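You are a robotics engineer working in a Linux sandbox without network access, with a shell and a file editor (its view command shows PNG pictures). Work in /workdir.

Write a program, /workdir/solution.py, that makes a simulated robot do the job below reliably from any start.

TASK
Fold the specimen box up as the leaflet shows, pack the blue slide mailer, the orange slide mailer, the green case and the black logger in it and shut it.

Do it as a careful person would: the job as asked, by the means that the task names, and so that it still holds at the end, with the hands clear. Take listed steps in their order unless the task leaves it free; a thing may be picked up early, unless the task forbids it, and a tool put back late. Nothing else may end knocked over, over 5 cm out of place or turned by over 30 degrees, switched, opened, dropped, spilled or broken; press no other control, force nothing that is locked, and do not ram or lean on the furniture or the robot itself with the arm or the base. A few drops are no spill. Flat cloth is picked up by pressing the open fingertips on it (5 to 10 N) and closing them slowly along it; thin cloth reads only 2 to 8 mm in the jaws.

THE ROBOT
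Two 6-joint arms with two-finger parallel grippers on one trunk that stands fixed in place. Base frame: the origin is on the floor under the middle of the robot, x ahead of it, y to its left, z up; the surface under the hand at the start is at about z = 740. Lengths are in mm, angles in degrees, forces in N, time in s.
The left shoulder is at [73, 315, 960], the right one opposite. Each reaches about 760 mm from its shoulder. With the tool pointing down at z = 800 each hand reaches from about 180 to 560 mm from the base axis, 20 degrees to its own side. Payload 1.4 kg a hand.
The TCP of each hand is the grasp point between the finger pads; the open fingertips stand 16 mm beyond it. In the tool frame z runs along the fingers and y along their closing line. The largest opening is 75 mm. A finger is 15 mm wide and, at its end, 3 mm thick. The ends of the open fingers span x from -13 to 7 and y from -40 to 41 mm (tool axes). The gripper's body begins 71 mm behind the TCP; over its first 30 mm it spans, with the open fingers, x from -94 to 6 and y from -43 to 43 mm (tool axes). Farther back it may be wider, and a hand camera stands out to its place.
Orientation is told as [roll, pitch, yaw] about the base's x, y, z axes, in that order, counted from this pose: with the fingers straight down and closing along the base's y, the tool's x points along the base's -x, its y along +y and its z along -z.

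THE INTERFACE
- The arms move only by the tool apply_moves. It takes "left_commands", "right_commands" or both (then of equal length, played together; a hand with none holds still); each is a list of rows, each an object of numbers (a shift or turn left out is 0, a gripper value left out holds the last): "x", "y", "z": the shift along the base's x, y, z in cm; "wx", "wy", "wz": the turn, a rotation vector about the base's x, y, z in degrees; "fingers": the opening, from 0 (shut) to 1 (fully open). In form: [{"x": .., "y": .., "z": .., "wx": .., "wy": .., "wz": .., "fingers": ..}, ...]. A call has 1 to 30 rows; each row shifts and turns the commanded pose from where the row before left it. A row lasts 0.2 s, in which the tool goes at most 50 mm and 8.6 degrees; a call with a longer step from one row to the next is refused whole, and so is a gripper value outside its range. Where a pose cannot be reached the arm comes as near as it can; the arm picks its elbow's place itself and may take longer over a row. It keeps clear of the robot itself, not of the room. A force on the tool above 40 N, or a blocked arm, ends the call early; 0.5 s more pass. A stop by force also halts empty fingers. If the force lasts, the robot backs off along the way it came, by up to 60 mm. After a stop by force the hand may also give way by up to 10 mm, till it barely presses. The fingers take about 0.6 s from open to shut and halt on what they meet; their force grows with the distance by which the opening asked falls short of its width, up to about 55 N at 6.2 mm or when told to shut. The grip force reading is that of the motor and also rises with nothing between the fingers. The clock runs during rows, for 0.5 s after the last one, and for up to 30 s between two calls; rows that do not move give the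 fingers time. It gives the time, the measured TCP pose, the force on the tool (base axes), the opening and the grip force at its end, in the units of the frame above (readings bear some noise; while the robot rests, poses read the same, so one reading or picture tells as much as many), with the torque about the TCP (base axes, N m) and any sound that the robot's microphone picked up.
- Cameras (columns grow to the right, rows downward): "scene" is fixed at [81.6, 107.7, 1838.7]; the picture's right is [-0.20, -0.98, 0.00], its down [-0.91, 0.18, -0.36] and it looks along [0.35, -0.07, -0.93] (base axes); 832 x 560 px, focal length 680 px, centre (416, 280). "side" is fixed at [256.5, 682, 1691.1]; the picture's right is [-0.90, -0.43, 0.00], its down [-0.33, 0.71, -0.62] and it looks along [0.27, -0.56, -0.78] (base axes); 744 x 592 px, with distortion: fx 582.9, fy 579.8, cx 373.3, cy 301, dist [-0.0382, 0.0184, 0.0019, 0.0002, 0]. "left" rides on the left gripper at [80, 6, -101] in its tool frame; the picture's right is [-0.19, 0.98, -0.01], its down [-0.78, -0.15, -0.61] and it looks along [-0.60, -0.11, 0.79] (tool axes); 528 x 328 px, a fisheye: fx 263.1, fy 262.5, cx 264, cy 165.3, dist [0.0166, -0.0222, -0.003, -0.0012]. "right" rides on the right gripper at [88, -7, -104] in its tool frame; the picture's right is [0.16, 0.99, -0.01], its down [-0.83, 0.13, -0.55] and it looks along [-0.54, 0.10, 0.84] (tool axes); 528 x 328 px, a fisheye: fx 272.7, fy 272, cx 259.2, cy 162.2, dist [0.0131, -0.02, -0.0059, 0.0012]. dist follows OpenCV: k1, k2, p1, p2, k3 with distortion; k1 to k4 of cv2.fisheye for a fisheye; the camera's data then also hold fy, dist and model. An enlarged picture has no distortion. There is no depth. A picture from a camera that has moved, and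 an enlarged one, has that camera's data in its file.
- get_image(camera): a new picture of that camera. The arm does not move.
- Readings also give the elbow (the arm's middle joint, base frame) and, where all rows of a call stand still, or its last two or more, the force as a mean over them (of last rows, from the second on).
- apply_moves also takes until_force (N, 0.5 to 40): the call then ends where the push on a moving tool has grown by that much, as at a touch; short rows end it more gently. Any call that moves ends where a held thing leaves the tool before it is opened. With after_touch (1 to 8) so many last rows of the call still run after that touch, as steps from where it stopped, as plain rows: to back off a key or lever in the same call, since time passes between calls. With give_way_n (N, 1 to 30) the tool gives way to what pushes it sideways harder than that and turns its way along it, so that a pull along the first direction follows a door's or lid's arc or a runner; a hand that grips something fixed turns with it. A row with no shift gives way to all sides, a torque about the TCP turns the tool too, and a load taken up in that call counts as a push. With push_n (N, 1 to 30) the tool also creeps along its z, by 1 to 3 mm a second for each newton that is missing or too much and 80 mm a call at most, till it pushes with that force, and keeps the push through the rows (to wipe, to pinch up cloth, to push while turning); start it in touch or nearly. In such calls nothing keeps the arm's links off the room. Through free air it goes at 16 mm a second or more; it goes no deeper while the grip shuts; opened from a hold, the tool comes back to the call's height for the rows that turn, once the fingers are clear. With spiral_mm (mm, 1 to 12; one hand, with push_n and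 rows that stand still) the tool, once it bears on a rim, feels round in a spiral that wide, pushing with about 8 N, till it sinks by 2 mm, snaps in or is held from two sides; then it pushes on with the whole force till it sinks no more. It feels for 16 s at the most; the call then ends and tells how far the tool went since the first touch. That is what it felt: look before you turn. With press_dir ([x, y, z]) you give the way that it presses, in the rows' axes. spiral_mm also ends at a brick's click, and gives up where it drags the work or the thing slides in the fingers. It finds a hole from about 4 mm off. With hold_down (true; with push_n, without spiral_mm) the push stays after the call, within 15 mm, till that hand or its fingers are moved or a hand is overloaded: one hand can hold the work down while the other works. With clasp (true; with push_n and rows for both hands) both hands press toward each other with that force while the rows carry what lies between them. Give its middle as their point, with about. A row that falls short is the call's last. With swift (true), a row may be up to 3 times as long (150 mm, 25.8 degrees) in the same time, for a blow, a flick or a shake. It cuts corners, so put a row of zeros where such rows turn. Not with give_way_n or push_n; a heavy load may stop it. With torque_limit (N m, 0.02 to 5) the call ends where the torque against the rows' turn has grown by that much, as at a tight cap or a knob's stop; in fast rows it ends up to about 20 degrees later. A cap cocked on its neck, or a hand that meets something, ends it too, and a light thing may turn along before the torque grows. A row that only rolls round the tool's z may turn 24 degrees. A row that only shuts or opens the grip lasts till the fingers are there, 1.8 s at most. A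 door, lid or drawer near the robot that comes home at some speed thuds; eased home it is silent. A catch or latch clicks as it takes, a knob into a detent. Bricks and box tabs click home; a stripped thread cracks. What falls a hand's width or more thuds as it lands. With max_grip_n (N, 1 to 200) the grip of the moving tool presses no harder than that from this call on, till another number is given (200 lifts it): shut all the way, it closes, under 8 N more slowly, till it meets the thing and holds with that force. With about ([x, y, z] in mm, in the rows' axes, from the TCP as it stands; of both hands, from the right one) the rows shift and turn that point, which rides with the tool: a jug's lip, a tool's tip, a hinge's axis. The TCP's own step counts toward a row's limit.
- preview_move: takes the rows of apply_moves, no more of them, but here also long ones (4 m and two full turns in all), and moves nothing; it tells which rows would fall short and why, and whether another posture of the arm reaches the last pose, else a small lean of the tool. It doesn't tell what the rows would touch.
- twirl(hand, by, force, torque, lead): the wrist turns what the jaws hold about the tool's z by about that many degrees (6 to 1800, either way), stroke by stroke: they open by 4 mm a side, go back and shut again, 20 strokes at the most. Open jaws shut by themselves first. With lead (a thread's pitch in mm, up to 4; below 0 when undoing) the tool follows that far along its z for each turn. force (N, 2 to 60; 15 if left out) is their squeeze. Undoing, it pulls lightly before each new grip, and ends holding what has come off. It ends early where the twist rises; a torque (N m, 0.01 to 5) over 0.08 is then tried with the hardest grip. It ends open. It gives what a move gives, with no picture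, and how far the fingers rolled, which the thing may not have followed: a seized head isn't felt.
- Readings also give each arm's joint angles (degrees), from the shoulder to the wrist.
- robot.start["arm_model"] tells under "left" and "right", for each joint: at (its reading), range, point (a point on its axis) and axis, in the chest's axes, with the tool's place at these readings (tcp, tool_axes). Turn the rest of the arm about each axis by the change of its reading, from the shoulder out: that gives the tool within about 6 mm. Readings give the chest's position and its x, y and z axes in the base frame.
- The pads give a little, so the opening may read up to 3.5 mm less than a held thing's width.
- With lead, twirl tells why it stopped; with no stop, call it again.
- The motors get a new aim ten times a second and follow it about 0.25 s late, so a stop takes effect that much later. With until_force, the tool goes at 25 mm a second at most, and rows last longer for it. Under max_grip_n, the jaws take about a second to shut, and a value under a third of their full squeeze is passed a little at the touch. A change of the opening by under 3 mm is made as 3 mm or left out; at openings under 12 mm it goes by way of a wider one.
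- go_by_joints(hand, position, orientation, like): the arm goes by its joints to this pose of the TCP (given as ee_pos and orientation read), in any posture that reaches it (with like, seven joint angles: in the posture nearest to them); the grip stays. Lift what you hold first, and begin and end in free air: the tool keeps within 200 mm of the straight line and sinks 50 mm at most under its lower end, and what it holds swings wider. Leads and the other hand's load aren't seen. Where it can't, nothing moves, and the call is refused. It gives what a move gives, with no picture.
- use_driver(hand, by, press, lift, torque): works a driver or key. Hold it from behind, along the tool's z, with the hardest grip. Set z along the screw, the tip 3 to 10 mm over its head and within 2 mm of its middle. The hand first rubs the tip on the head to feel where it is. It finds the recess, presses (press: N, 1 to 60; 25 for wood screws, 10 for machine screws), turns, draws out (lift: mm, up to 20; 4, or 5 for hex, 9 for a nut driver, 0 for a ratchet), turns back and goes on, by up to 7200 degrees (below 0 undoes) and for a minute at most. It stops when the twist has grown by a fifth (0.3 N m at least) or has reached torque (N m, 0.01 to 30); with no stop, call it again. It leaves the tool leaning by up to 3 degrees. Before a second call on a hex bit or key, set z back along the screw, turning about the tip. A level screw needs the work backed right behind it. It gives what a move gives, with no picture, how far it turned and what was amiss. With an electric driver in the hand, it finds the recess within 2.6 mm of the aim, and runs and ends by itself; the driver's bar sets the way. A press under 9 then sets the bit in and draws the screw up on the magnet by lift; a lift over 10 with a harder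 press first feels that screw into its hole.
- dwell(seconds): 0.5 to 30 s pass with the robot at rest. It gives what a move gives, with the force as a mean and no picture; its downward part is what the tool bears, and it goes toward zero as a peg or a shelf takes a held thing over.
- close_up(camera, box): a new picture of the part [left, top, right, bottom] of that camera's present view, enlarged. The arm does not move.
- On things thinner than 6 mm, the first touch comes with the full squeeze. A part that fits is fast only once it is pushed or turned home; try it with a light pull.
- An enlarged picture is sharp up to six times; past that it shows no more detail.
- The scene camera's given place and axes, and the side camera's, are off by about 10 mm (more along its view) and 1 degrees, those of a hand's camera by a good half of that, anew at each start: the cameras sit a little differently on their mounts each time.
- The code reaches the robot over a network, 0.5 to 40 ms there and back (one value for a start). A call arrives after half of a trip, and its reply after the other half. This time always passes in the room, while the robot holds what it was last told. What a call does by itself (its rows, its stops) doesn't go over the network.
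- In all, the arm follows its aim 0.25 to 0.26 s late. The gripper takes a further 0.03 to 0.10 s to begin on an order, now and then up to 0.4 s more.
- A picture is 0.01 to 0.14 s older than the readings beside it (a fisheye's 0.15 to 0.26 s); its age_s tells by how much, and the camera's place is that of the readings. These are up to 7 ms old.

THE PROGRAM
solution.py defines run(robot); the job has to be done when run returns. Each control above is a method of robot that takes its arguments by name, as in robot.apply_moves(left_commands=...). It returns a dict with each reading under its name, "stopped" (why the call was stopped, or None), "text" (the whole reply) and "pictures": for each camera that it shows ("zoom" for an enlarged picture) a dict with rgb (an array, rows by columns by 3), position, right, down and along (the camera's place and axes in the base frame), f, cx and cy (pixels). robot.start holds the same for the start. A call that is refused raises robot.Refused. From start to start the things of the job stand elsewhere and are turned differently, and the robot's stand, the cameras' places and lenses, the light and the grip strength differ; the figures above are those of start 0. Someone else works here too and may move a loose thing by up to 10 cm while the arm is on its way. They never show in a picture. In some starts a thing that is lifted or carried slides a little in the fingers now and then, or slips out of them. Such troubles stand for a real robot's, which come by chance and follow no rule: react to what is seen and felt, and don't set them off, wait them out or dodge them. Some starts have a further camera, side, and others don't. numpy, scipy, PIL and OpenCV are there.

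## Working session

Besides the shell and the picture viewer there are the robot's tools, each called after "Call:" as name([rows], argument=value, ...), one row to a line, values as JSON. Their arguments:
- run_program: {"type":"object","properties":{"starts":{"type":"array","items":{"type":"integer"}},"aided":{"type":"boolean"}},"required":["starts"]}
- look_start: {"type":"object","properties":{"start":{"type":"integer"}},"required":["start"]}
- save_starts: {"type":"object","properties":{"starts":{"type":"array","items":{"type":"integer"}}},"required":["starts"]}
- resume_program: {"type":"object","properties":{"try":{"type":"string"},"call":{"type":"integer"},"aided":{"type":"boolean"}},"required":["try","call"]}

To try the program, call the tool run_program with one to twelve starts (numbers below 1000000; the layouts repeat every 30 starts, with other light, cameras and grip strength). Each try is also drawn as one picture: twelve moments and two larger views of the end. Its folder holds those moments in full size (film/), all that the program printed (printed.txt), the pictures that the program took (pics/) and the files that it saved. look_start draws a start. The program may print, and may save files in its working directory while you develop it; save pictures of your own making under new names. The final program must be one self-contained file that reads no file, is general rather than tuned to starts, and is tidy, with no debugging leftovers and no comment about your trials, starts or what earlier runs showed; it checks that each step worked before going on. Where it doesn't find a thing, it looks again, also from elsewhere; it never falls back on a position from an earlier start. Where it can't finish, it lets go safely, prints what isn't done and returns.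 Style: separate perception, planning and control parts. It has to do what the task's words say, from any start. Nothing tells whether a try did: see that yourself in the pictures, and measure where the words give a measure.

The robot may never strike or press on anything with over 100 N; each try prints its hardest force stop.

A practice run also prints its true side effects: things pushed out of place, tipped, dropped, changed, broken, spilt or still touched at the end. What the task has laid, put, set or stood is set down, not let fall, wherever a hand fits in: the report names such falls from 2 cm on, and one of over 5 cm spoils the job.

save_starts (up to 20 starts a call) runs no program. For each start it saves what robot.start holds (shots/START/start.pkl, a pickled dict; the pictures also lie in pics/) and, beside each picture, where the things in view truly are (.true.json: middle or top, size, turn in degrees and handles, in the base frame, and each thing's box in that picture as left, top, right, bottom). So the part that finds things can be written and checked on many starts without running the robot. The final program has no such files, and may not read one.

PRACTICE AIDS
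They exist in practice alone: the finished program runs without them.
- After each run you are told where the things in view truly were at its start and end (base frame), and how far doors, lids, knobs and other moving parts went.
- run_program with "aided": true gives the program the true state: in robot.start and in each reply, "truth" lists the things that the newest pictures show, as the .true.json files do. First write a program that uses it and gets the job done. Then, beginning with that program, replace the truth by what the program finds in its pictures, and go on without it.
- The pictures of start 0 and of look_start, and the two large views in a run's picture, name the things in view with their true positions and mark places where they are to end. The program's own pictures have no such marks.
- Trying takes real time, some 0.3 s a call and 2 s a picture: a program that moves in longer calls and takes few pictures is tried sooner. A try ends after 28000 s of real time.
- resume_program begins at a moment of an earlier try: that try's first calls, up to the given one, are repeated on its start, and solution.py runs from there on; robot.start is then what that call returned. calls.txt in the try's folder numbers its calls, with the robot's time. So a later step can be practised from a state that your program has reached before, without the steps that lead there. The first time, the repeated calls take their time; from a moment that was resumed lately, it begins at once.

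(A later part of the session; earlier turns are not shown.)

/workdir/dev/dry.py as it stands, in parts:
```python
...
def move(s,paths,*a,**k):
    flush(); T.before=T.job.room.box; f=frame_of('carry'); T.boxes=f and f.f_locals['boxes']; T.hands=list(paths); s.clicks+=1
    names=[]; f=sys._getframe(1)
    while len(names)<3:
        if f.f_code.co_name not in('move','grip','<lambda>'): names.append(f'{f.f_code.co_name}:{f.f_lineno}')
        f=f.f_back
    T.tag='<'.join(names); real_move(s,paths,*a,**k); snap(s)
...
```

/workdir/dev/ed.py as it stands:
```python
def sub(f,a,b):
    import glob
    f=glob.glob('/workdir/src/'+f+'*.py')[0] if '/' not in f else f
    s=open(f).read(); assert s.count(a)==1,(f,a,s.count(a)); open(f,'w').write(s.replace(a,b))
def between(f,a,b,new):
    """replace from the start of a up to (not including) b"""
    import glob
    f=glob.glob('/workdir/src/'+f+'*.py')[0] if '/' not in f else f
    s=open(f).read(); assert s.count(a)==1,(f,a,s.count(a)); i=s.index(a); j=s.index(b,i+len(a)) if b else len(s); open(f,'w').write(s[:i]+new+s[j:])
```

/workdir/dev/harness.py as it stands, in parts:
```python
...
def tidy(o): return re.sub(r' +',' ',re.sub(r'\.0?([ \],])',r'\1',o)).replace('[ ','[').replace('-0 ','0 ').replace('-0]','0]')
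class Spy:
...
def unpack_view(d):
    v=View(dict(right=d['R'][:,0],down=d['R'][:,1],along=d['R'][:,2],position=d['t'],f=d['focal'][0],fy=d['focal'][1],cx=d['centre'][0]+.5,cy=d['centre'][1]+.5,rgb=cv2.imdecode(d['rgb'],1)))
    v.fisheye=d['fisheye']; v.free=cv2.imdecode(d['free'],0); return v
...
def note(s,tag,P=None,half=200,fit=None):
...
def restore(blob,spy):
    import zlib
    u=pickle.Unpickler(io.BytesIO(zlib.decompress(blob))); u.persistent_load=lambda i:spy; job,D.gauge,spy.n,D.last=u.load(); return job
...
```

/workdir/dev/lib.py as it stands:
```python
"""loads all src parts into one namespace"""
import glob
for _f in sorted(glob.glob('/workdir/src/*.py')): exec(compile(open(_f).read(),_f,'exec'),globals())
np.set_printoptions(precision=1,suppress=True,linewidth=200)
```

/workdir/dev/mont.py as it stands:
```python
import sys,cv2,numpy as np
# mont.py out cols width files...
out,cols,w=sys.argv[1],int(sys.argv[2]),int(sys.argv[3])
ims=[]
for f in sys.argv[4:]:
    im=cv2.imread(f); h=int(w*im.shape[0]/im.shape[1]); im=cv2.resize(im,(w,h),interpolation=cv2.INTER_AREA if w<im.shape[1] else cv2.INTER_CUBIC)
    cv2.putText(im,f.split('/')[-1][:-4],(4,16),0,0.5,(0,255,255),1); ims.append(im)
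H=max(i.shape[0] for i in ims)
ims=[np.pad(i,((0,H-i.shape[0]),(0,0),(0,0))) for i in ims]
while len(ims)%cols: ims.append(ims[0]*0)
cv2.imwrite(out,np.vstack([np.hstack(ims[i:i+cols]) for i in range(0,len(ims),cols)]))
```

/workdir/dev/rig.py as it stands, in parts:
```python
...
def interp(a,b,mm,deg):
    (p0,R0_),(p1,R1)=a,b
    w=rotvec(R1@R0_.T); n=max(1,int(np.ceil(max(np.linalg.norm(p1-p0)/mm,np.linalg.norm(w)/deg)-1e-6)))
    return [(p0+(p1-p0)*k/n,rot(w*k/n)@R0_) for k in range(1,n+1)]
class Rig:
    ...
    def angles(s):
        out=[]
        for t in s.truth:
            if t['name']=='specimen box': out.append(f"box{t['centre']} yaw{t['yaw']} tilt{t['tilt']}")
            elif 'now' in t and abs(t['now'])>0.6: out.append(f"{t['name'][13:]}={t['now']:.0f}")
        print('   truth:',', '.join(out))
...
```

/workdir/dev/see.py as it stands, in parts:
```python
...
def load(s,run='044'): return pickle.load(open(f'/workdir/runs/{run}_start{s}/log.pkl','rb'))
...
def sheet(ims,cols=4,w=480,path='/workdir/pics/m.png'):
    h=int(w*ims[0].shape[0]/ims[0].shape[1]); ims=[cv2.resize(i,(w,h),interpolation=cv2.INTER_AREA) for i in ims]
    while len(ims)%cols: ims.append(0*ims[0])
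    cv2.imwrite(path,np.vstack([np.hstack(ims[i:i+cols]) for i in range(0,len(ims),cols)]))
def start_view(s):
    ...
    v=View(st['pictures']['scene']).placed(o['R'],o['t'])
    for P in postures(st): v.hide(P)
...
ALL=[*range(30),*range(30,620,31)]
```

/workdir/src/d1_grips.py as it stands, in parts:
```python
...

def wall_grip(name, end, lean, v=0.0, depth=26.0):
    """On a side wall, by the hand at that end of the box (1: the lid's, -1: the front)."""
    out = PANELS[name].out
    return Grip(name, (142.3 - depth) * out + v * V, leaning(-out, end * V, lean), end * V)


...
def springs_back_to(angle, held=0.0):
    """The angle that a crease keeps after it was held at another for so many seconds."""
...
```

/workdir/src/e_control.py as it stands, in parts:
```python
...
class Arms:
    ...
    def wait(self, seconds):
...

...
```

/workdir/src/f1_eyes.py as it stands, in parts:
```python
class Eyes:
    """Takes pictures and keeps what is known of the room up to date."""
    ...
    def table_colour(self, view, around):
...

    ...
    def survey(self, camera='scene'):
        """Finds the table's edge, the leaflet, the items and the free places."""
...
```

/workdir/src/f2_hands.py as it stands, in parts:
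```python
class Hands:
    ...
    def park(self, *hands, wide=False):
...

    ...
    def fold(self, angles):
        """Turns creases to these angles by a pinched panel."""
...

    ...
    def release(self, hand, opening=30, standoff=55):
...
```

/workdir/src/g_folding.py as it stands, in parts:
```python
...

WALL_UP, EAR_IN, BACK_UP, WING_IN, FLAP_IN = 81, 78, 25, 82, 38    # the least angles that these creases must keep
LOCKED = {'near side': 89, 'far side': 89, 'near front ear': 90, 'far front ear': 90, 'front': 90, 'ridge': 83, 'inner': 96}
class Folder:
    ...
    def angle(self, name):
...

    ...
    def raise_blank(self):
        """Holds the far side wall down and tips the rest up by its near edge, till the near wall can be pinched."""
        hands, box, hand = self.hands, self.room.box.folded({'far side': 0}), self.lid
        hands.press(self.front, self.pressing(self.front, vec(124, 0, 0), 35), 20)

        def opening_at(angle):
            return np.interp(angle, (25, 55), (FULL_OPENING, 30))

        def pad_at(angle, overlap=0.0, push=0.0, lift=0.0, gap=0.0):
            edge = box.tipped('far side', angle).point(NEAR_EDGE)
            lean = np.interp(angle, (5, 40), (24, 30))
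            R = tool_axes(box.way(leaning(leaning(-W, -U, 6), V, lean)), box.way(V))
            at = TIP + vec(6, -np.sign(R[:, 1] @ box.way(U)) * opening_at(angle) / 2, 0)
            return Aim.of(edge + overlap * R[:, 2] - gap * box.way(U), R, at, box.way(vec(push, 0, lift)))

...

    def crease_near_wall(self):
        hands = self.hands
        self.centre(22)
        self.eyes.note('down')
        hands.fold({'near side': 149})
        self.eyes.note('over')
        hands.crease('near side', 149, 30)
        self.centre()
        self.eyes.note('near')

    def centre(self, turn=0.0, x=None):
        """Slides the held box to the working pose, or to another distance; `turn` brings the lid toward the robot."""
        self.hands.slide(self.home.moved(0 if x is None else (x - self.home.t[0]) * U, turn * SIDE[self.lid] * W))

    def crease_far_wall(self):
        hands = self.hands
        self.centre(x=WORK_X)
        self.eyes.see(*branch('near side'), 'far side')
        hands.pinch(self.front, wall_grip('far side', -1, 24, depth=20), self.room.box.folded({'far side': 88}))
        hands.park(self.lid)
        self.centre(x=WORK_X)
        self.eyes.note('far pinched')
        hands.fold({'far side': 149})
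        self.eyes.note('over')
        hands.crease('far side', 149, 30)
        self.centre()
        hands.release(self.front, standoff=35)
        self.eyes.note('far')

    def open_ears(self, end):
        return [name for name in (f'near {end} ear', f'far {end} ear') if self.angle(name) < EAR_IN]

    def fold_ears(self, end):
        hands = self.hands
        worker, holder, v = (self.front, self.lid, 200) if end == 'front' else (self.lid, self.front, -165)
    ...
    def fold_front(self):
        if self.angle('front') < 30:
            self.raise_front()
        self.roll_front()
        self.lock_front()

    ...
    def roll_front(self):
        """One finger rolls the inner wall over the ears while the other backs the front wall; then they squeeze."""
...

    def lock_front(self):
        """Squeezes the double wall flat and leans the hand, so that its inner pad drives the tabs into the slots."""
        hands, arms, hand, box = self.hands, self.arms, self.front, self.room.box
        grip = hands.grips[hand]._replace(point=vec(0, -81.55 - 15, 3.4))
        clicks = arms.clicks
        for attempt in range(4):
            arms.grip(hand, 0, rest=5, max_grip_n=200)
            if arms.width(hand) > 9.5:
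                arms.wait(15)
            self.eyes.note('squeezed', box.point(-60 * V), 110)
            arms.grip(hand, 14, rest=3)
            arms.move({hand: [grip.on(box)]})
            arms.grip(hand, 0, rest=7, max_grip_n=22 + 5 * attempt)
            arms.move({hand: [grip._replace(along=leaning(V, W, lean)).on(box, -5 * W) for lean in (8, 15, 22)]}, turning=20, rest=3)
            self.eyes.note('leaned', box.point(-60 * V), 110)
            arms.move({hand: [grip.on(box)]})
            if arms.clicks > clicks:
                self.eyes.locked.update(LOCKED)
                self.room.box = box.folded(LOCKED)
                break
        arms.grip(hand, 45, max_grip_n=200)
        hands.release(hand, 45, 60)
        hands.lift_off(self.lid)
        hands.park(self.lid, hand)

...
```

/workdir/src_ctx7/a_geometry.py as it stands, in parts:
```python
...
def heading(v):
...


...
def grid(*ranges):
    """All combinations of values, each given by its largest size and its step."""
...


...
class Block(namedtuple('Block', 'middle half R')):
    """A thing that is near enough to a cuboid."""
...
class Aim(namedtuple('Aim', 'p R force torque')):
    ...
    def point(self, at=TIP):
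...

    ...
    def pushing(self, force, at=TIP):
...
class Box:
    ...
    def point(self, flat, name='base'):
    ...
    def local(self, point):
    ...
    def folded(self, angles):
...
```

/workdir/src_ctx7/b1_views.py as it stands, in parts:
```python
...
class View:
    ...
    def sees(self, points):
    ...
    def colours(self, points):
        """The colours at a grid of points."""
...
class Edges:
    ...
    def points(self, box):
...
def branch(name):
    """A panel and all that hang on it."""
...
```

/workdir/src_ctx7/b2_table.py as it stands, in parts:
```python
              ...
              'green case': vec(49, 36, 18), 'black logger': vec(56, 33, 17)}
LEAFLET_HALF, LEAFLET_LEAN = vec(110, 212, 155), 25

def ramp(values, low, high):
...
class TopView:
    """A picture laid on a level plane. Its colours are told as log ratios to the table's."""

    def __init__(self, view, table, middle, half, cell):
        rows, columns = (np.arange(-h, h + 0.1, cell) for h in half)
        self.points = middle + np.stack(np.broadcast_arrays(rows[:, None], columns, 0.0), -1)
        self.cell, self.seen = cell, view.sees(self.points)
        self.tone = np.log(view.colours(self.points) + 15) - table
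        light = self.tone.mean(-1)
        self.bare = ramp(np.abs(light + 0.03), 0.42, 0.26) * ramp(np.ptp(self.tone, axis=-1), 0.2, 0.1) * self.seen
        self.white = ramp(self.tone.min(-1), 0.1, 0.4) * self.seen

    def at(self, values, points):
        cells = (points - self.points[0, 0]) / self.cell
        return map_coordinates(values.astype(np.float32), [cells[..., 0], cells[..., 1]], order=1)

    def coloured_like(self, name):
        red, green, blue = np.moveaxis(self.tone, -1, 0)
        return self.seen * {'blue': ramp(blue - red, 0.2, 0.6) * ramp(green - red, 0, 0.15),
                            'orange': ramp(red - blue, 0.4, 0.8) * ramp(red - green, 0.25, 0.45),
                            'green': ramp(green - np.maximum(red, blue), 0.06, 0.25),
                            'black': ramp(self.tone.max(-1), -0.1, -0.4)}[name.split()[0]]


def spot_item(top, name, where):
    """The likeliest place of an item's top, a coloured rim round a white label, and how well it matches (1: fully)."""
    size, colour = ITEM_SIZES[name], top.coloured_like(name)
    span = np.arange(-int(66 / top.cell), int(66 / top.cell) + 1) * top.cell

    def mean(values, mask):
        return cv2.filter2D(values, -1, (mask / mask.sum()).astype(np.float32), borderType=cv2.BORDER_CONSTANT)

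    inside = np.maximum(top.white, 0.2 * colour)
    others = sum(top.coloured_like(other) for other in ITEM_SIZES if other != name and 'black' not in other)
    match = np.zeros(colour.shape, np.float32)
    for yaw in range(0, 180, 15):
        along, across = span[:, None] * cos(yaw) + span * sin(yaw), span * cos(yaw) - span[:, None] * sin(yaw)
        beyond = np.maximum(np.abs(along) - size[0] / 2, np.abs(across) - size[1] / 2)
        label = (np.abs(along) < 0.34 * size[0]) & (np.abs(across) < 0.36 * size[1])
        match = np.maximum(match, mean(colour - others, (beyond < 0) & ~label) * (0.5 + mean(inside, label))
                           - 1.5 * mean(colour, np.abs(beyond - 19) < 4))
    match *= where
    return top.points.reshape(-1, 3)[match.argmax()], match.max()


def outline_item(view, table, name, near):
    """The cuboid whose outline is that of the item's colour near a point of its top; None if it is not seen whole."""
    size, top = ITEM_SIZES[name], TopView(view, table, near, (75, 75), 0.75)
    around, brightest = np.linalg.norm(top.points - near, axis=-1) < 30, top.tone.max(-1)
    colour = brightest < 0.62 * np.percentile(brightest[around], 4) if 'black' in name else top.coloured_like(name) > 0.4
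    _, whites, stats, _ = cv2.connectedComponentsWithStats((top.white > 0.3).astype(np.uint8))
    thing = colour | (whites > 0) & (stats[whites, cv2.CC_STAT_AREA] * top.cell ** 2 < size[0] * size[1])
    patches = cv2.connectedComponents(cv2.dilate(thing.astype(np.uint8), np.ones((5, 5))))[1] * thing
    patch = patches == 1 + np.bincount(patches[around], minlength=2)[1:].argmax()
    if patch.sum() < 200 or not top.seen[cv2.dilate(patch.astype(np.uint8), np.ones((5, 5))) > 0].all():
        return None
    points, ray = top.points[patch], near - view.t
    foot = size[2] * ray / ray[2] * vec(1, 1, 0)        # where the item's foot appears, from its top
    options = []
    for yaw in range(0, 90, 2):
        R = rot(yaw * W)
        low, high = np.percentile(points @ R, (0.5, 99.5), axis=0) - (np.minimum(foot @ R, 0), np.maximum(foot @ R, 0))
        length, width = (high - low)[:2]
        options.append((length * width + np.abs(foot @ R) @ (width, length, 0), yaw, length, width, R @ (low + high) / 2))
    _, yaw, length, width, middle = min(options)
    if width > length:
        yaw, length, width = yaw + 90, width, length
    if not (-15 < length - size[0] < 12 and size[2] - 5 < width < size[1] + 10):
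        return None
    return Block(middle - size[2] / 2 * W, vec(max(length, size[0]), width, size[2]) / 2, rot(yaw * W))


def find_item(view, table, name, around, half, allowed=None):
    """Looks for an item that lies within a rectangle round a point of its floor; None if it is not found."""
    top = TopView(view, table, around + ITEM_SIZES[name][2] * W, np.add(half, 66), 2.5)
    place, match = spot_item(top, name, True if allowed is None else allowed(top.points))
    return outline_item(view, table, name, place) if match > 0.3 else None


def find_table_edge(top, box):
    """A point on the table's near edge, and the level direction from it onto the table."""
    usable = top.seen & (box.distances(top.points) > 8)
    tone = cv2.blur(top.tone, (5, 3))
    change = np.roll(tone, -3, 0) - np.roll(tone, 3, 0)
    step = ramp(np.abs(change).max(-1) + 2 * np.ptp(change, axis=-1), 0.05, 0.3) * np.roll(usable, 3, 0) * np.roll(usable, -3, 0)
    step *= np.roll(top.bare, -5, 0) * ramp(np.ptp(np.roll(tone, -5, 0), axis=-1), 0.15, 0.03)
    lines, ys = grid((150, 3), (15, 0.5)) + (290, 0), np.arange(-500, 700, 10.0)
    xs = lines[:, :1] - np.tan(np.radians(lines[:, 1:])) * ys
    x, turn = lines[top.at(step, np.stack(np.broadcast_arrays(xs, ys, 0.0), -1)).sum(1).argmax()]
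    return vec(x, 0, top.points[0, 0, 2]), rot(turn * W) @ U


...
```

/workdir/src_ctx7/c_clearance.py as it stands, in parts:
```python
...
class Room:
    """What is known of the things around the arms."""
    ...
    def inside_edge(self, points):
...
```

```bash
cd /workdir/dev; python3 - <<'E'
from ed import *
sub('g_',"vec(124, 0, 0), 35), 20)","vec(124, -3, 0), 44), 20)")
sub('g_',"np.interp(angle, (5, 40), (24, 30))","np.interp(angle, (5, 55), (24, 37))")
between('g_',"    def crease_near_wall","    def centre(",'''    def overfold(self, hand, name):
        """Holds a side wall folded so far that it springs back to upright, and keeps the base from lifting meanwhile."""
        self.hands.fold({name: 149})
        box, aim = self.room.box, self.arms.aim(hand)
        crease = box.point(PANELS[name].hinge)
        lever = 183 if name == 'near side' else min(183, self.room.inside_edge(crease))
        support = crease - lever * box.way(PANELS[name].out)
        self.arms.move({hand: [aim.pushing(-WALL_MOMENT / lever * W, (support - aim.p) @ aim.R)]})
        self.eyes.note('over')
        self.arms.wait(30)
        self.hands.fold({name: 89})
        self.centre()
        self.eyes.note(name)

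    def crease_near_wall(self):
        self.centre(22)
        self.overfold(self.lid, 'near side')

''')
between('g_',"    def crease_far_wall","    def open_ears",'''    def crease_far_wall(self):
        """While the wall lies low, the fingers only get at its rim; that raises it enough for a firm pinch."""
        def pinch(depth):
            self.eyes.see(*branch('near side'), 'far side')
            hands.pinch(self.front, wall_grip('far side', -1, 24, depth=depth), self.room.box.folded({'far side': 88}), standoff=40)
            self.eyes.note('far pinched')

        hands = self.hands
        self.centre(x=WORK_X)
        if self.angle('far side') < 38:
            pinch(20)
            hands.crease('far side', 92, 8)
            hands.release(self.front, 30, 30)
        pinch(30)
        hands.park(self.lid)
        self.centre(x=WORK_X)
        self.overfold(self.front, 'far side')
        hands.release(self.front, standoff=42)

''')
sub('g_',"WALL_UP, EAR_IN, BACK_UP, WING_IN, FLAP_IN = 81,","WALL_MOMENT = 480                               # N mm, of a side wall that is folded till its ears lie on the blank\nWALL_UP, EAR_IN, BACK_UP, WING_IN, FLAP_IN = 85,")
sub('d1_',"depth=26.0","depth=29.0")
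sub('g_','''        self.roll_front()
        self.lock_front()''','''        clicks = self.arms.clicks
        self.roll_front()
        self.lock_front(clicks)''')
sub('g_',"def lock_front(self):","def lock_front(self, clicks):")
sub('g_',"        clicks = arms.clicks\n","")
E
for m in 051_start2 050_start14 051_start8 051_start21; do s=${m#*start}; GAP=40 MODELS=$m python3 dry.py $s 0 2 | grep -v drag | cut -c1-200; done
```

```text
# 2/0 155s
Trying to fold up the side walls: the right hand cannot reach [491.   0. 764.].
# 14/0 198s
Trying to fold up the side walls: the left hand cannot reach [494.  -0. 762.].
  ! 31 carry:78<fold:90<crease:96 | l reach -3 [30 76 30 71 65 -56]
# 8/0 200s
Trying to fold up the side walls: the left hand cannot reach [494.   0. 775.].
# 21/0 246s
Trying to fold up the side walls: the left hand cannot reach [494.   0. 767.].
  ! 39 carry:78<fold:90<crease:96 | l reach -3 [29 74 32 66 63 -57]
```

```bash
cd /workdir/dev; python3 - <<'E'
from ed import *
sub('g_','''            hands.crease('far side', 92, 8)
            hands.release(self.front, 30, 30)
''','''            self.arms.wait(8)
            hands.release(self.front, FULL_OPENING, 30)
            self.room.box = self.room.box.folded({'far side': springs_back_to(86, 8)})
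''')
sub('g_','''        hands = self.hands
        self.centre(x=WORK_X)
        if self''','''        hands = self.hands
        self.centre(x=WORK_X - 12)
        if self''')
E
for m in 051_start2 050_start14 051_start8 051_start21; do s=${m#*start}; GAP=40 MODELS=$m python3 dry.py $s 0 2 | grep -v drag | cut -c1-200; done
```

```text
# 2/0 198s

# 14/0 242s

# 8/0 243s

# 21/0 289s
```

```bash
cd /workdir; cat > dev/m <<'E'
#!/bin/bash
# m run_prefix cols width n1 n2 ... : montage of the n-th pictures of a run (as counted by the harness)
d=$(ls -d /workdir/runs/$1 /workdir/runs/$1_* 2>/dev/null | head -1); c=$2; w=$3; shift 3; all=($(ls -v $d/pics/*.png | grep -v /000_)); f=""
if [ $# -eq 0 ]; then f=${all[@]}; else for n in "$@"; do f="$f ${all[$((n-1))]}"; done; fi
rm -f /workdir/pics/m.png; python3 /workdir/dev/mont.py /workdir/pics/m.png $c $w $f
E
dev/m 051_start25 4 330 139 140 141 142 159 160 161 163; ls runs/051_start25/pics | head -12; cat dev/see.py | head -40
```

```text
000_left.json
000_left.png
000_right.json
000_right.png
000_scene.json
000_scene.png
000_side.json
000_side.png
007_scene.json
007_scene.png
008_zoom.json
008_zoom.png
from lib import *
import pickle,time,json
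def load(s,run='044'): return pickle.load(open(f'/workdir/runs/{run}_start{s}/log.pkl','rb'))
def postures(last): return [Posture(forward(h,inverse(h,*read_pose(last,h))[0]),last[h+"_grip_width"]) for h in HANDS]
def view_of(e):
    v=View(list(e['reply']['pictures'].values())[0])
    for P in postures(e['last']): v.hide(P)
    return v
def true_box(truth):
    b=[t for t in truth if t['name']=='specimen box'][0]; c=vec(*b['centre']); yaw=b['yaw']
    ys=[wrap(heading(vec(*t['centre'])-c)-(90 if t['name'].endswith(('lid','flap')) else -90)-yaw) for t in truth if t['name'].endswith(('lid','flap','inner wall'))]
    return Box(rot((yaw+(np.mean(ys) if ys else 0))*W),c)
def overlay(v,box=None,e=None,agree=None):
    im=np.clip(v.rgb[...,::-1],0,255).astype(np.uint8).copy(); im[v.free==0]=im[v.free==0]*0.6+np.array([90,0,0])
    if box is not None:
        e=e or Edges(box,v)
        for k,p in enumerate(v.project(e.points(box))): cv2.circle(im,(int(p[0]*8),int(p[1]*8)),8,(0,255,0) if agree is None or agree[k]>.3 else (0,0,255),-1,cv2.LINE_AA,3)
    return im
def sheet(ims,cols=4,w=480,path='/workdir/pics/m.png'):
    h=int(w*ims[0].shape[0]/ims[0].shape[1]); ims=[cv2.resize(i,(w,h),interpolation=cv2.INTER_AREA) for i in ims]
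    while len(ims)%cols: ims.append(0*ims[0])
    cv2.imwrite(path,np.vstack([np.hstack(ims[i:i+cols]) for i in range(0,len(ims),cols)]))
def start_view(s):
    st=pickle.load(open(f'/workdir/shots/{s}/start.pkl','rb')); o=pickle.load(open('/workdir/pics/starts.pkl','rb'))[s]
    v=View(st['pictures']['scene']).placed(o['R'],o['t'])
    for P in postures(st): v.hide(P)
    return v,Box(*o['tb']),o['items']
ALL=[*range(30),*range(30,620,31)]
```

View /workdir/pics/m.png

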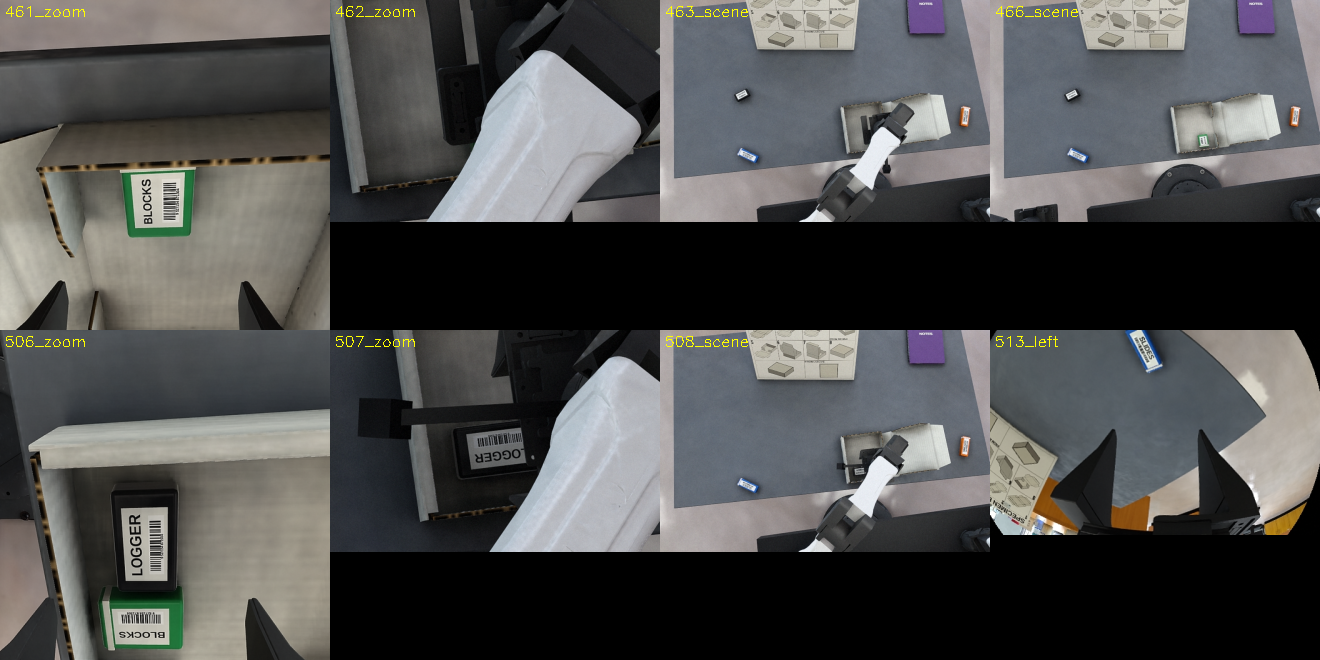

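```bash
cd /workdir/dev; python3 - <<'E'
from ed import *
# spot_item returns a rough block
between('b2_',"def spot_item","def outline_item",'''def spot_item(top, name, where):
    """The likeliest rough pose of an item, whose top is a coloured rim round a white label, and how well it matches (1: fully)."""
    size, colour = ITEM_SIZES[name], top.coloured_like(name)
    span = np.arange(-int(66 / top.cell), int(66 / top.cell) + 1) * top.cell

    def mean(values, mask):
        return cv2.filter2D(values, -1, (mask / mask.sum()).astype(np.float32), borderType=cv2.BORDER_CONSTANT)

    def best_at(yaw):
        along, across = span[:, None] * cos(yaw) + span * sin(yaw), span * cos(yaw) - span[:, None] * sin(yaw)
        beyond = np.maximum(np.abs(along) - size[0] / 2, np.abs(across) - size[1] / 2)
        label = (np.abs(along) < 0.34 * size[0]) & (np.abs(across) < 0.36 * size[1])
        match = where * (mean(colour - others, (beyond < 0) & ~label) * (0.5 + mean(inside, label))
                         - 1.5 * mean(colour, np.abs(beyond - 19) < 4))
        return Block(top.points.reshape(-1, 3)[match.argmax()] - size[2] / 2 * W, size / 2, rot(yaw * W)), match.max()

    inside = np.maximum(top.white, 0.2 * colour)
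    others = sum(top.coloured_like(other) for other in ITEM_SIZES if other != name and 'black' not in other)
    return max(map(best_at, range(0, 180, 15)), key=lambda found: found[1])


''')
sub('b2_','''    place, match = spot_item(top, name, True if allowed is None else allowed(top.points))
    return outline_item(view, table, name, place) if match > 0.3 else None
''','''    rough, match = spot_item(top, name, True if allowed is None else allowed(top.points))
    return outline_item(view, table, name, rough.middle + rough.half[2] * W) if match > 0.3 else None


def find_in_tray(view, table, name, box):
    """The rough pose of an item in the tray, where it may touch others; None if it is not found."""
    top = TopView(view, table, box.point((CARD + ITEM_SIZES[name][2]) * W), (160, 160), 2.0)
    item, match = spot_item(top, name, (np.abs(box.local(top.points)[..., :2]) < (80, 70)).all(-1))
    return item if match > 0.3 else None
''')
E
cat > t30.py <<'E'
"""in-tray detection on saved 'see' pictures"""
from harness import *
import lib
for d in sorted(glob.glob('/workdir/runs/'+sys.argv[1])):
    H=pickle.load(open(d+'/hist.pkl','rb')); 
    if H[-1]['k']<9: continue
    class F: start={}; Refused=0
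    job=restore(H[-1]['blob'],Spy(F)); n9=[h['n'] for h in H if h['k']==9][0]
    for f in sorted(glob.glob(d+'/see*.pkl')):
        if int(f[-8:-4])<n9: continue
        s=pickle.load(open(f,'rb')); v=unpack_view(s['views'][0]); b=job.room.box=Box(*s['fit'])
        if b.angles['back']+b.angles['lid']>60: continue
        t=job.eyes.table_colour(v,b.t); o=''
        for n in BERTHS:
            top = TopView(v, t, b.point((CARD + ITEM_SIZES[n][2]) * W), (160, 160), 2.0)
            it,m=spot_item(top,n,(np.abs(b.local(top.points)[..., :2]) < (80, 70)).all(-1)); sn=v.sees(b.point(vec(*BERTHS[n][:2],19))+grid((20,10),(20,10),(0,1))).mean()
            o+=f' | {n[:3]} {m:.2f} s{sn:.1f}'+(f' {(b.local(it.middle)[:2]-BERTHS[n][:2]).round()} {heading(it.R[:,0]):.0f}' if m>.2 else '')
        print(d[14:],f[-8:-4],tidy(o))
E
python3 t30.py '05[01]*' | awk '{k=$0; sub(/^[^|]*/,"",k); if(k!=p) print; p=k}' | cut -c1-170 | head -50
```

```text
050_start0 0371  | gre 0.00 s1 | bla 0.22 s1 [111 93] 0 | blu 0.00 s1 | ora 0.10 s1.0
050_start0 0408  | gre 0.35 s1 [-11 0] 0 | bla 0.33 s1 [-29 95] 0 | blu 0.00 s1 | ora 0.01 s1.0
050_start0 0443  | gre 0.34 s1 [-11 0] 0 | bla 0.35 s1 [-29 95] 0 | blu 0.00 s1 | ora 0.02 s1.0
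050_start0 0469  | gre 0.34 s1 [-11 0] 0 | bla 0.34 s1 [-29 95] 0 | blu 0.00 s1 | ora 0.01 s1.0
050_start0 0504  | gre 0.33 s1 [-11 0] 0 | bla 0.34 s1 [-29 95] 0 | blu 0.00 s1 | ora 0.02 s1.0
050_start0 0540  | gre 0.34 s1 [-11 0] 0 | bla 0.35 s1 [-29 95] 0 | blu 0.00 s1 | ora 0.02 s1.0
050_start0 0576  | gre 0.37 s1 [-11 0] 0 | bla 0.34 s1 [-29 95] 0 | blu 0.00 s1 | ora 0.01 s1.0
050_start0 0612  | gre 0.36 s1 [-11 0] 0 | bla 0.34 s1 [-29 95] 0 | blu 0.00 s1 | ora 0.01 s1.0
050_start0 0648  | gre 0.36 s1 [-11 0] 0 | bla 0.34 s1 [-29 95] 0 | blu 0.00 s1 | ora 0.02 s1.0
050_start0 0684  | gre 0.35 s1 [-11 0] 0 | bla 0.35 s1 [-29 95] 0 | blu 0.00 s1 | ora 0.02 s1.0
050_start0 0720  | gre 0.35 s1 [-11 0] 0 | bla 0.35 s1 [-29 95] 0 | blu 0.00 s1 | ora 0.01 s1.0
050_start0 0756  | gre 0.38 s1 [-11 0] 0 | bla 0.35 s1 [-29 95] 0 | blu 0.00 s1 | ora 0.01 s1.0
050_start21 0404  | gre 0.00 s1 | bla 0.33 s1 [5 -43] 105 | blu 0.00 s1 | ora 0.02 s1.0
050_start21 0424  | gre 0.00 s0 | bla 0.18 s0.6 | blu 0.00 s0.4 | ora 0.00 s0.9
050_start21 0445  | gre 0.00 s0 | bla 0.35 s0.5 [-21 -21] 0 | blu 0.00 s1 | ora 0.00 s1.0
050_start21 0456  | gre 0.85 s1 [-1 -2] 0 | bla 0.44 s1 [5 -9] 90 | blu 0.00 s1 | ora 0.02 s1.0
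050_start21 0470  | gre 0.28 s1 [-1 -4] 0 | bla 0.21 s1 [105 93] 90 | blu 0.00 s1 | ora 0.01 s1.0
050_start21 0484  | gre 0.28 s1 [-1 -4] 0 | bla 0.20 s1 [105 93] 90 | blu 0.00 s1 | ora 0.00 s1.0
050_start21 0512  | gre 0.89 s1 [-1 -4] 0 | bla 0.43 s1 [3 -9] 90 | blu 0.00 s1 | ora 0.01 s1.0
050_start21 0526  | gre 0.28 s1 [-1 -4] 0 | bla 0.21 s1 [105 93] 90 | blu 0.00 s1 | ora 0.00 s1.0
050_start25 0394  | gre 0.00 s1 | bla 0.21 s1 [1 -43] 105 | blu 0.00 s1 | ora 0.01 s1.0
050_start25 0420  | gre 0.92 s1 [-9 -4] 0 | bla 0.22 s1 [-1 -43] 105 | blu 0.00 s1 | ora 0.01 s1.0
050_start25 0437  | gre 0.93 s1 [-9 -4] 0 | bla 0.21 s1 [-1 -45] 105 | blu 0.00 s1 | ora 0.01 s1.0
050_start25 0463  | gre 0.96 s1 [-9 -4] 0 | bla 0.36 s1 [-3 5] 90 | blu 0.00 s1 | ora 0.01 s1.0
050_start25 0483  | gre 0.00 s0 | bla 0.30 s0 [123 -41] 90 | blu 0.00 s0 | ora 0.00 s0.4
050_start25 0509  | gre 0.96 s1 [-9 -4] 0 | bla 0.35 s1 [-3 5] 90 | blu 0.72 s1 [-5 -5] 0 | ora 0.72 s1 [-4 4] 0
050_start25 0512  | gre 0.96 s1 [-9 -4] 0 | bla 0.37 s1 [-3 5] 90 | blu 0.74 s1 [-7 -5] 0 | ora 0.71 s1 [-4 4] 0
050_start3 0422  | gre 0.00 s1 | bla 0.26 s1 [63 -45] 75 | blu 0.00 s1 | ora 0.01 s1.0
050_start3 0440  | gre 0.00 s1 | bla 0.25 s1 [5 -45] 105 | blu 0.00 s1 | ora 0.01 s1.0
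050_start3 0466  | gre 0.78 s1 [-3 0] 0 | bla 0.25 s1 [63 -45] 75 | blu 0.00 s1 | ora 0.01 s1.0
050_start3 0487  | gre 0.81 s1 [-3 0] 0 | bla 0.27 s1 [63 -45] 75 | blu 0.00 s1 | ora 0.01 s1.0
050_start3 0507  | gre 0.00 s0 | bla 0.11 s0 | blu 0.00 s0.2 | ora 0.00 s0.2
050_start3 0527  | gre 0.01 s0.4 | bla 0.22 s0 [-5 93] 90 | blu 0.01 s0 | ora 0.00 s0.0
050_start3 0562  | gre 0.86 s1 [-3 0] 0 | bla 0.40 s1 [-3 -3] 90 | blu 0.86 s1 [-3 -3] 0 | ora 0.00 s1.0
050_start3 0634  | gre 0.88 s1 [-3 0] 0 | bla 0.40 s1 [-3 -3] 90 | blu 0.86 s1 [-3 -3] 0 | ora 0.00 s1.0
050_start3 0670  | gre 0.87 s1 [-3 0] 0 | bla 0.40 s1 [-3 -3] 90 | blu 0.86 s1 [-3 -3] 0 | ora 0.01 s1.0
050_start3 0706  | gre 0.86 s1 [-3 0] 0 | bla 0.37 s1 [-3 -3] 90 | blu 0.83 s1 [-3 -3] 0 | ora 0.01 s1.0
050_start3 0742  | gre 0.87 s1 [-3 0] 0 | bla 0.40 s1 [-3 -3] 90 | blu 0.85 s1 [-3 -3] 0 | ora 0.00 s1.0
050_start3 0778  | gre 0.89 s1 [-3 0] 0 | bla 0.41 s1 [-3 -3] 90 | blu 0.86 s1 [-3 -3] 0 | ora 0.01 s1.0
050_start3 0814  | gre 0.86 s1 [-3 0] 0 | bla 0.40 s1 [-3 -3] 90 | blu 0.85 s1 [-3 -3] 0 | ora 0.00 s1.0
051_start21 0399  | gre 0.00 s1 | bla 0.23 s1 [103 95] 90 | blu 0.00 s1 | ora 0.00 s1.0
051_start21 0419  | gre 0.00 s0 | bla 0.29 s0.6 [103 95] 90 | blu 0.00 s0.4 | ora 0.00 s0.9
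051_start21 0440  | gre 0.00 s0 | bla 0.36 s0.5 [-21 -19] 0 | blu 0.00 s1 | ora 0.00 s1.0
051_start21 0451  | gre 0.31 s1 [-3 -4] 0 | bla 0.25 s1 [103 93] 90 | blu 0.00 s1 | ora 0.00 s1.0
051_start21 0465  | gre 0.31 s1 [-3 -4] 0 | bla 0.26 s1 [103 95] 90 | blu 0.00 s1 | ora 0.00 s1.0
051_start21 0479  | gre 0.32 s1 [-3 -4] 0 | bla 0.25 s1 [103 93] 90 | blu 0.00 s1 | ora 0.00 s1.0
051_start21 0507  | gre 0.31 s1 [-3 -4] 0 | bla 0.26 s1 [103 95] 90 | blu 0.00 s1 | ora 0.00 s1.0
051_start21 0521  | gre 0.31 s1 [-5 -2] 0 | bla 0.26 s1 [103 95] 90 | blu 0.00 s1 | ora 0.00 s1.0
051_start21 0535  | gre 0.32 s1 [-3 -4] 0 | bla 0.26 s1 [103 93] 90 | blu 0.00 s1 | ora 0.00 s1.0
051_start21 0549  | gre 0.31 s1 [-3 -4] 0 | bla 0.25 s1 [103 93] 90 | blu 0.00 s1 | ora 0.00 s1.0
```

```bash
cd /workdir/dev; python3 - <<'E'
from ed import *
between('b2_',"def find_in_tray","def find_table_edge",'''def spot_in_tray(view, name, box):
    """Like `spot_item` in the tray, where the light is dim and the items may touch."""
    floor = box.point(grid((75, 5), (60, 5), (0, 1)))
    floor = floor[view.sees(floor)]
    if len(floor) < 200:
        return None, 0.0
    grey = np.percentile(np.log(view.colours(floor[None])[0] + 15), 60, axis=0) - TRAY_SHADE
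    top = TopView(view, grey, box.point((CARD + ITEM_SIZES[name][2]) * W), (160, 160), 2.0)
    return spot_item(top, name, (np.abs(box.local(top.points)[..., :2]) < (76, 64)).all(-1))


''')
sub('b2_',"LEAFLET_HALF, LEAFLET_LEAN =","TRAY_SHADE = 0.4                                # log ratio of the tray's floor to a middling grey\nLEAFLET_HALF, LEAFLET_LEAN =")
E
cat > t30.py <<'E'
"""in-tray detection on saved 'see' pictures"""
from harness import *
import lib
from see import sheet
C=[]
for d in sorted(glob.glob('/workdir/runs/'+sys.argv[1])):
    H={h['k']:h['n'] for h in pickle.load(open(d+'/hist.pkl','rb'))}
    if 9 not in H: continue
    if d.endswith('051_start25'): H[11]=471
    done=set()
    for f in sorted(glob.glob(d+'/see*.pkl')):
        c=int(f[-8:-4])
        if c<H[5]: continue
        s=pickle.load(open(f,'rb')); b=Box(*s['fit'])
        if b.angles['back']+b.angles['lid']>60: continue
        st=tuple(1 if c>=H.get(10+i,9999) else 0 if c<=H.get(9+i,9999) else -1 for i in range(4)); v=unpack_view(s['views'][0])
        key=st,v.sees(b.point(grid((75,5),(60,5),(0,1)))).mean()>.9
        if key not in done: done.add(key); C.append((d[14:]+':'+str(c),v,b,st))
for lib.TRAY_SHADE in map(float,sys.argv[2:]):
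    for i,n in enumerate(BERTHS):
        P,N=[],[]
        for tag,v,b,st in C:
            if st[i]<0: continue
            m=spot_in_tray(v,n,b)[1]
            if st[i]==0: N.append(m)
            elif v.sees(b.point(vec(*BERTHS[n][:2],19))+grid((30,10),(30,10),(0,1))).all(): P.append(m)
        print(lib.TRAY_SHADE,n[:5],'present',np.sort(P).round(2).tolist()[:8].__repr__()[:0],' '.join('%.2f'%x for x in sorted(P)[:9]),'| absent',' '.join('%.2f'%x for x in sorted(N)[-4:]))
E
python3 t30.py '05[01]*' 0.25 0.4 0.55
```

```text
0.25 green present  0.31 0.33 0.33 0.33 0.34 0.35 0.37 0.38 0.45 | absent 0.00 0.00 0.00 0.00
0.25 black present  0.33 0.36 0.37 0.41 0.43 0.44 0.45 0.56 0.57 | absent 0.23 0.26 0.28 0.28
0.25 blue  present  0.79 0.81 0.81 0.83 | absent 0.02 0.02 0.02 0.02
0.25 orang present  0.66 0.88 | absent 0.02 0.02 0.02 0.03
0.4 green present  0.33 0.34 0.35 0.35 0.36 0.36 0.38 0.39 0.48 | absent 0.00 0.00 0.00 0.00
0.4 black present  0.32 0.33 0.37 0.43 0.51 0.52 0.60 0.63 0.67 | absent 0.25 0.26 0.26 0.27
0.4 blue  present  0.82 0.83 0.85 0.86 | absent 0.03 0.03 0.03 0.03
0.4 orang present  0.70 0.90 | absent 0.02 0.02 0.02 0.05
0.55 green present  0.34 0.35 0.36 0.36 0.36 0.37 0.40 0.41 0.51 | absent 0.00 0.00 0.00 0.00
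0.55 black present  0.30 0.31 0.35 0.38 0.40 0.46 0.49 0.70 0.84 | absent 0.25 0.30 0.30 0.30
0.55 blue  present  0.84 0.85 0.87 0.89 | absent 0.04 0.04 0.04 0.04
0.55 orang present  0.74 0.92 | absent 0.03 0.03 0.03 0.07
```

```bash
cd /workdir/dev; cat >> t30.py <<'E'
ims=[]
for tag,v,b,st in C:
    if st[0]==1 and v.sees(b.point(grid((75,5),(60,5),(0,1)))).mean()>.9 and (st[1]==1 or spot_in_tray(v,'green case',b)[1]<.4):
        t=TopView(v,0,b.point(19*W),(95,95),1.0); im=np.clip(v.colours(t.points)[...,::-1]*1.5,0,255).astype(np.uint8).copy()
        cv2.putText(im,tag[2:].replace('start','')+' %.2f %.2f'%tuple(spot_in_tray(v,n,b)[1] for n in list(BERTHS)[:2]),(2,12),0,.4,(0,255,255)); ims.append(im)
sheet(ims[::2][:12],6,200)
E
python3 t30.py '05[01]*' 0.4 >/dev/null
```

```text
(no output)
```

View /workdir/pics/m.png

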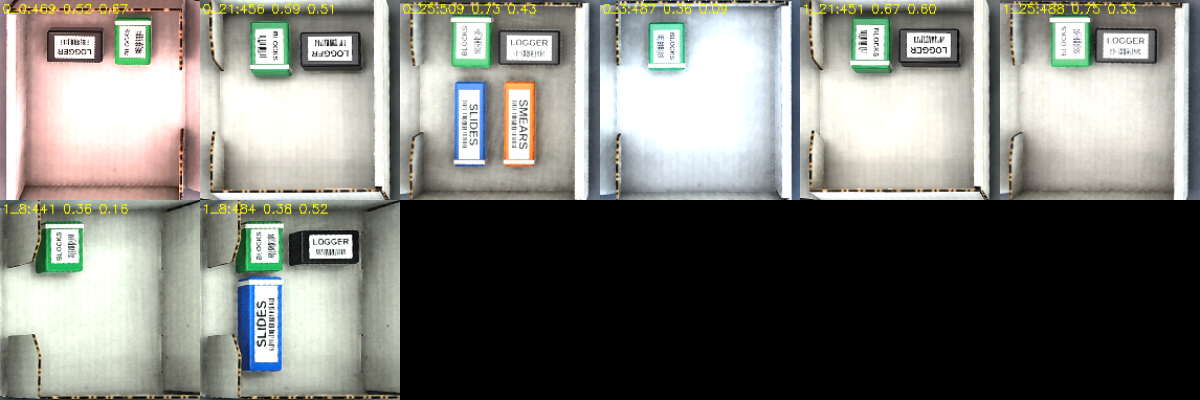

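```bash
cd /workdir/dev; python3 - <<'E'
from ed import *
between('b2_',"def spot_in_tray","def find_table_edge",'''def spot_in_tray(view, name, box):
    """Like `spot_item` in the tray, where the light is uneven and the items may touch."""
    top = TopView(view, None, box.point((CARD + ITEM_SIZES[name][2]) * W), (160, 160), 2.0)
    return spot_item(top, name, (np.abs(box.local(top.points)[..., :2]) < (76, 64)).all(-1))


''')
sub('b2_','''        self.tone = np.log(view.colours(self.points) + 15) - table
''','''        self.tone = np.log(view.colours(self.points) + 15)
        self.tone -= cv2.dilate(self.tone, np.ones((11, 11))) - TRAY_SHADE if table is None else table
''')
sub('b2_',"""Its colours are told as log ratios to the table's.""","""Its colours are told as log ratios to the table's, or else to the nearest white.""")
E
sed -i '/^ims=\[\]/,$d' t30.py; python3 t30.py '05[01]*' 0.1 0.2 0.3 0.4
```

```text
0.1 green present  0.06 0.06 0.08 0.19 0.20 0.20 0.20 0.20 0.28 | absent 0.00 0.00 0.00 0.00
0.1 black present  0.09 0.09 0.14 0.14 0.15 0.15 0.16 0.17 0.20 | absent 0.19 0.20 0.21 0.25
0.1 blue  present  0.26 0.27 0.30 0.31 | absent 0.10 0.10 0.10 0.11
0.1 orang present  0.28 0.35 | absent 0.01 0.01 0.01 0.03
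0.2 green present  0.06 0.06 0.08 0.20 0.20 0.21 0.21 0.21 0.30 | absent 0.00 0.00 0.00 0.00
0.2 black present  0.10 0.12 0.13 0.13 0.13 0.14 0.16 0.18 0.22 | absent 0.16 0.18 0.19 0.23
0.2 blue  present  0.29 0.30 0.32 0.33 | absent 0.10 0.10 0.10 0.11
0.2 orang present  0.31 0.38 | absent 0.01 0.01 0.01 0.03
0.3 green present  0.08 0.09 0.11 0.22 0.22 0.24 0.24 0.24 0.37 | absent 0.00 0.00 0.00 0.00
0.3 black present  0.19 0.19 0.20 0.22 0.23 0.25 0.27 0.28 0.29 | absent 0.17 0.18 0.19 0.21
0.3 blue  present  0.38 0.39 0.40 0.44 | absent 0.13 0.13 0.13 0.14
0.3 orang present  0.39 0.47 | absent 0.01 0.01 0.01 0.04
0.4 green present  0.11 0.12 0.14 0.27 0.28 0.28 0.28 0.29 0.49 | absent 0.00 0.00 0.00 0.00
0.4 black present  0.34 0.36 0.39 0.41 0.46 0.46 0.50 0.51 0.52 | absent 0.22 0.23 0.24 0.26
0.4 blue  present  0.50 0.51 0.52 0.57 | absent 0.18 0.19 0.20 0.20
0.4 orang present  0.49 0.61 | absent 0.02 0.02 0.02 0.06
```

```bash
cd /workdir/dev; python3 - <<'E'
from ed import *
between('b2_',"def spot_in_tray","def find_table_edge",'''def spot_in_tray(view, name, box):
    """Like `spot_item` in the tray, where the light is uneven and the items may touch."""
    top = TopView(view, 0, box.point((CARD + ITEM_SIZES[name][2]) * W), (160, 160), 2.0)
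    floor = (np.abs(box.local(top.points)[..., :2]) < (76, 64)).all(-1) & top.seen
    if floor.sum() < 1000:
        return None, 0.0
    tone = top.tone - cv2.morphologyEx(top.tone.mean(-1), cv2.MORPH_CLOSE, np.ones((11, 11)))[..., None]
    top.set_tone(tone - np.median(tone[floor], axis=0) + TRAY_SHADE)
    return spot_item(top, name, floor)


''')
sub('b2_','''        self.tone = np.log(view.colours(self.points) + 15)
        self.tone -= cv2.dilate(self.tone, np.ones((11, 11))) - TRAY_SHADE if table is None else table
        light = self.tone.mean(-1)
        self.bare = ramp(np.abs(light + 0.03), 0.42, 0.26) * ramp(np.ptp(self.tone, axis=-1), 0.2, 0.1) * self.seen
        self.white = ramp(self.tone.min(-1), 0.1, 0.4) * self.seen
''','''        self.set_tone(np.log(view.colours(self.points) + 15) - table)

    def set_tone(self, tone):
        self.tone, self.white = tone, ramp(tone.min(-1), 0.1, 0.4) * self.seen
        self.bare = ramp(np.abs(tone.mean(-1) + 0.03), 0.42, 0.26) * ramp(np.ptp(tone, axis=-1), 0.2, 0.1) * self.seen
''')
sub('b2_',", or else to the nearest white.",".")
E
python3 t30.py '05[01]*' 0.1 0.2 0.3 0.4
```

```text
0.1 green present  0.13 0.13 0.17 0.18 0.19 0.19 0.20 0.20 0.21 | absent 0.00 0.00 0.00 0.00
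0.1 black present  0.17 0.17 0.19 0.20 0.21 0.22 0.24 0.25 0.29 | absent 0.16 0.17 0.17 0.19
0.1 blue  present  0.30 0.35 0.35 0.35 | absent 0.01 0.01 0.01 0.01
0.1 orang present  0.31 0.45 | absent 0.01 0.01 0.01 0.02
0.2 green present  0.17 0.18 0.21 0.21 0.21 0.24 0.24 0.25 0.25 | absent 0.00 0.00 0.00 0.00
0.2 black present  0.25 0.26 0.26 0.27 0.27 0.30 0.34 0.34 0.35 | absent 0.16 0.16 0.16 0.16
0.2 blue  present  0.39 0.45 0.48 0.49 | absent 0.02 0.02 0.02 0.02
0.2 orang present  0.40 0.58 | absent 0.02 0.02 0.02 0.04
0.3 green present  0.23 0.23 0.25 0.25 0.27 0.29 0.30 0.31 0.33 | absent 0.00 0.00 0.00 0.00
0.3 black present  0.32 0.35 0.36 0.36 0.38 0.38 0.40 0.43 0.43 | absent 0.16 0.16 0.16 0.18
0.3 blue  present  0.53 0.59 0.62 0.64 | absent 0.03 0.03 0.03 0.03
0.3 orang present  0.51 0.72 | absent 0.02 0.02 0.03 0.05
0.4 green present  0.30 0.30 0.30 0.30 0.32 0.32 0.34 0.38 0.42 | absent 0.00 0.00 0.00 0.00
0.4 black present  0.39 0.40 0.41 0.44 0.44 0.46 0.46 0.46 0.47 | absent 0.14 0.14 0.15 0.18
0.4 blue  present  0.66 0.72 0.72 0.74 | absent 0.04 0.04 0.04 0.05
0.4 orang present  0.61 0.78 | absent 0.03 0.03 0.03 0.07
```

```bash
cd /workdir/dev; grep -l 'find_item\|spot_item' t*.py; python3 - <<'E'
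from ed import *
sub('b2_',"ramp(green - red, 0, 0.15),","ramp(green - red, 0, 0.15) * ramp(blue - green, -0.1, 0.1),")
E
python3 t30.py '05[01]*' 0.4 0.45; cat > t31.py <<'E'
from see import *
S=pickle.load(open('/workdir/pics/survey.pkl','rb')); M={n:[] for n in ITEM_SIZES}; E=[]
for s in ALL:
    v,b,items=start_view(s); room=Room(); room.box=b; room.table=b.t[2]-1.5; room.edge=S[s]['edge']
    e=Eyes.__new__(Eyes); e.room=room; t=e.table_colour(v,b.t+100*U)
    for n,it in items.items():
        c=vec(*it['centre']); 
        if not v.sees(c+grid((50,10),(50,10),(0,1))).all(): continue
        top=TopView(v,t,vec(500,60,room.table+18),(406,746),2.5); r,m=spot_item(top,n,room.inside_edge(top.points)>-5); M[n].append(round(float(m),2))
        o=outline_item(v,t,n,r.middle+r.half[2]*W)
        if o is None or np.linalg.norm(o.middle-c)>6: print(s,n,m,r.middle-c,o and o.middle-c)
for n in M: print(n,len(M[n]),sorted(M[n])[:6])
E
python3 t31.py
```

```text
t20.py
t21.py
0.4 green present  0.75 0.76 0.77 0.78 0.78 0.79 0.80 0.80 0.81 | absent 0.00 0.00 0.00 0.00
0.4 black present  0.39 0.40 0.41 0.44 0.44 0.46 0.46 0.46 0.47 | absent 0.14 0.14 0.15 0.18
0.4 blue  present  0.74 0.77 0.77 0.83 | absent 0.04 0.04 0.04 0.05
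0.4 orang present  0.61 0.78 | absent 0.03 0.03 0.03 0.07
0.45 green present  0.79 0.80 0.81 0.81 0.82 0.83 0.83 0.84 0.84 | absent 0.00 0.00 0.00 0.00
0.45 black present  0.38 0.40 0.41 0.43 0.45 0.46 0.46 0.47 0.47 | absent 0.12 0.12 0.14 0.17
0.45 blue  present  0.78 0.78 0.80 0.85 | absent 0.04 0.05 0.05 0.05
0.45 orang present  0.63 0.80 | absent 0.03 0.04 0.04 0.07
21 black logger 0.32202542 [-268. -293.    0.] None
blue slide mailer 37 [0.59, 0.6, 0.6, 0.6, 0.64, 0.64]
orange slide mailer 33 [0.49, 0.51, 0.56, 0.56, 0.57, 0.59]
green case 29 [0.74, 0.78, 0.83, 0.84, 0.87, 0.87]
black logger 38 [0.32, 0.37, 0.57, 0.6, 0.66, 0.66]
```

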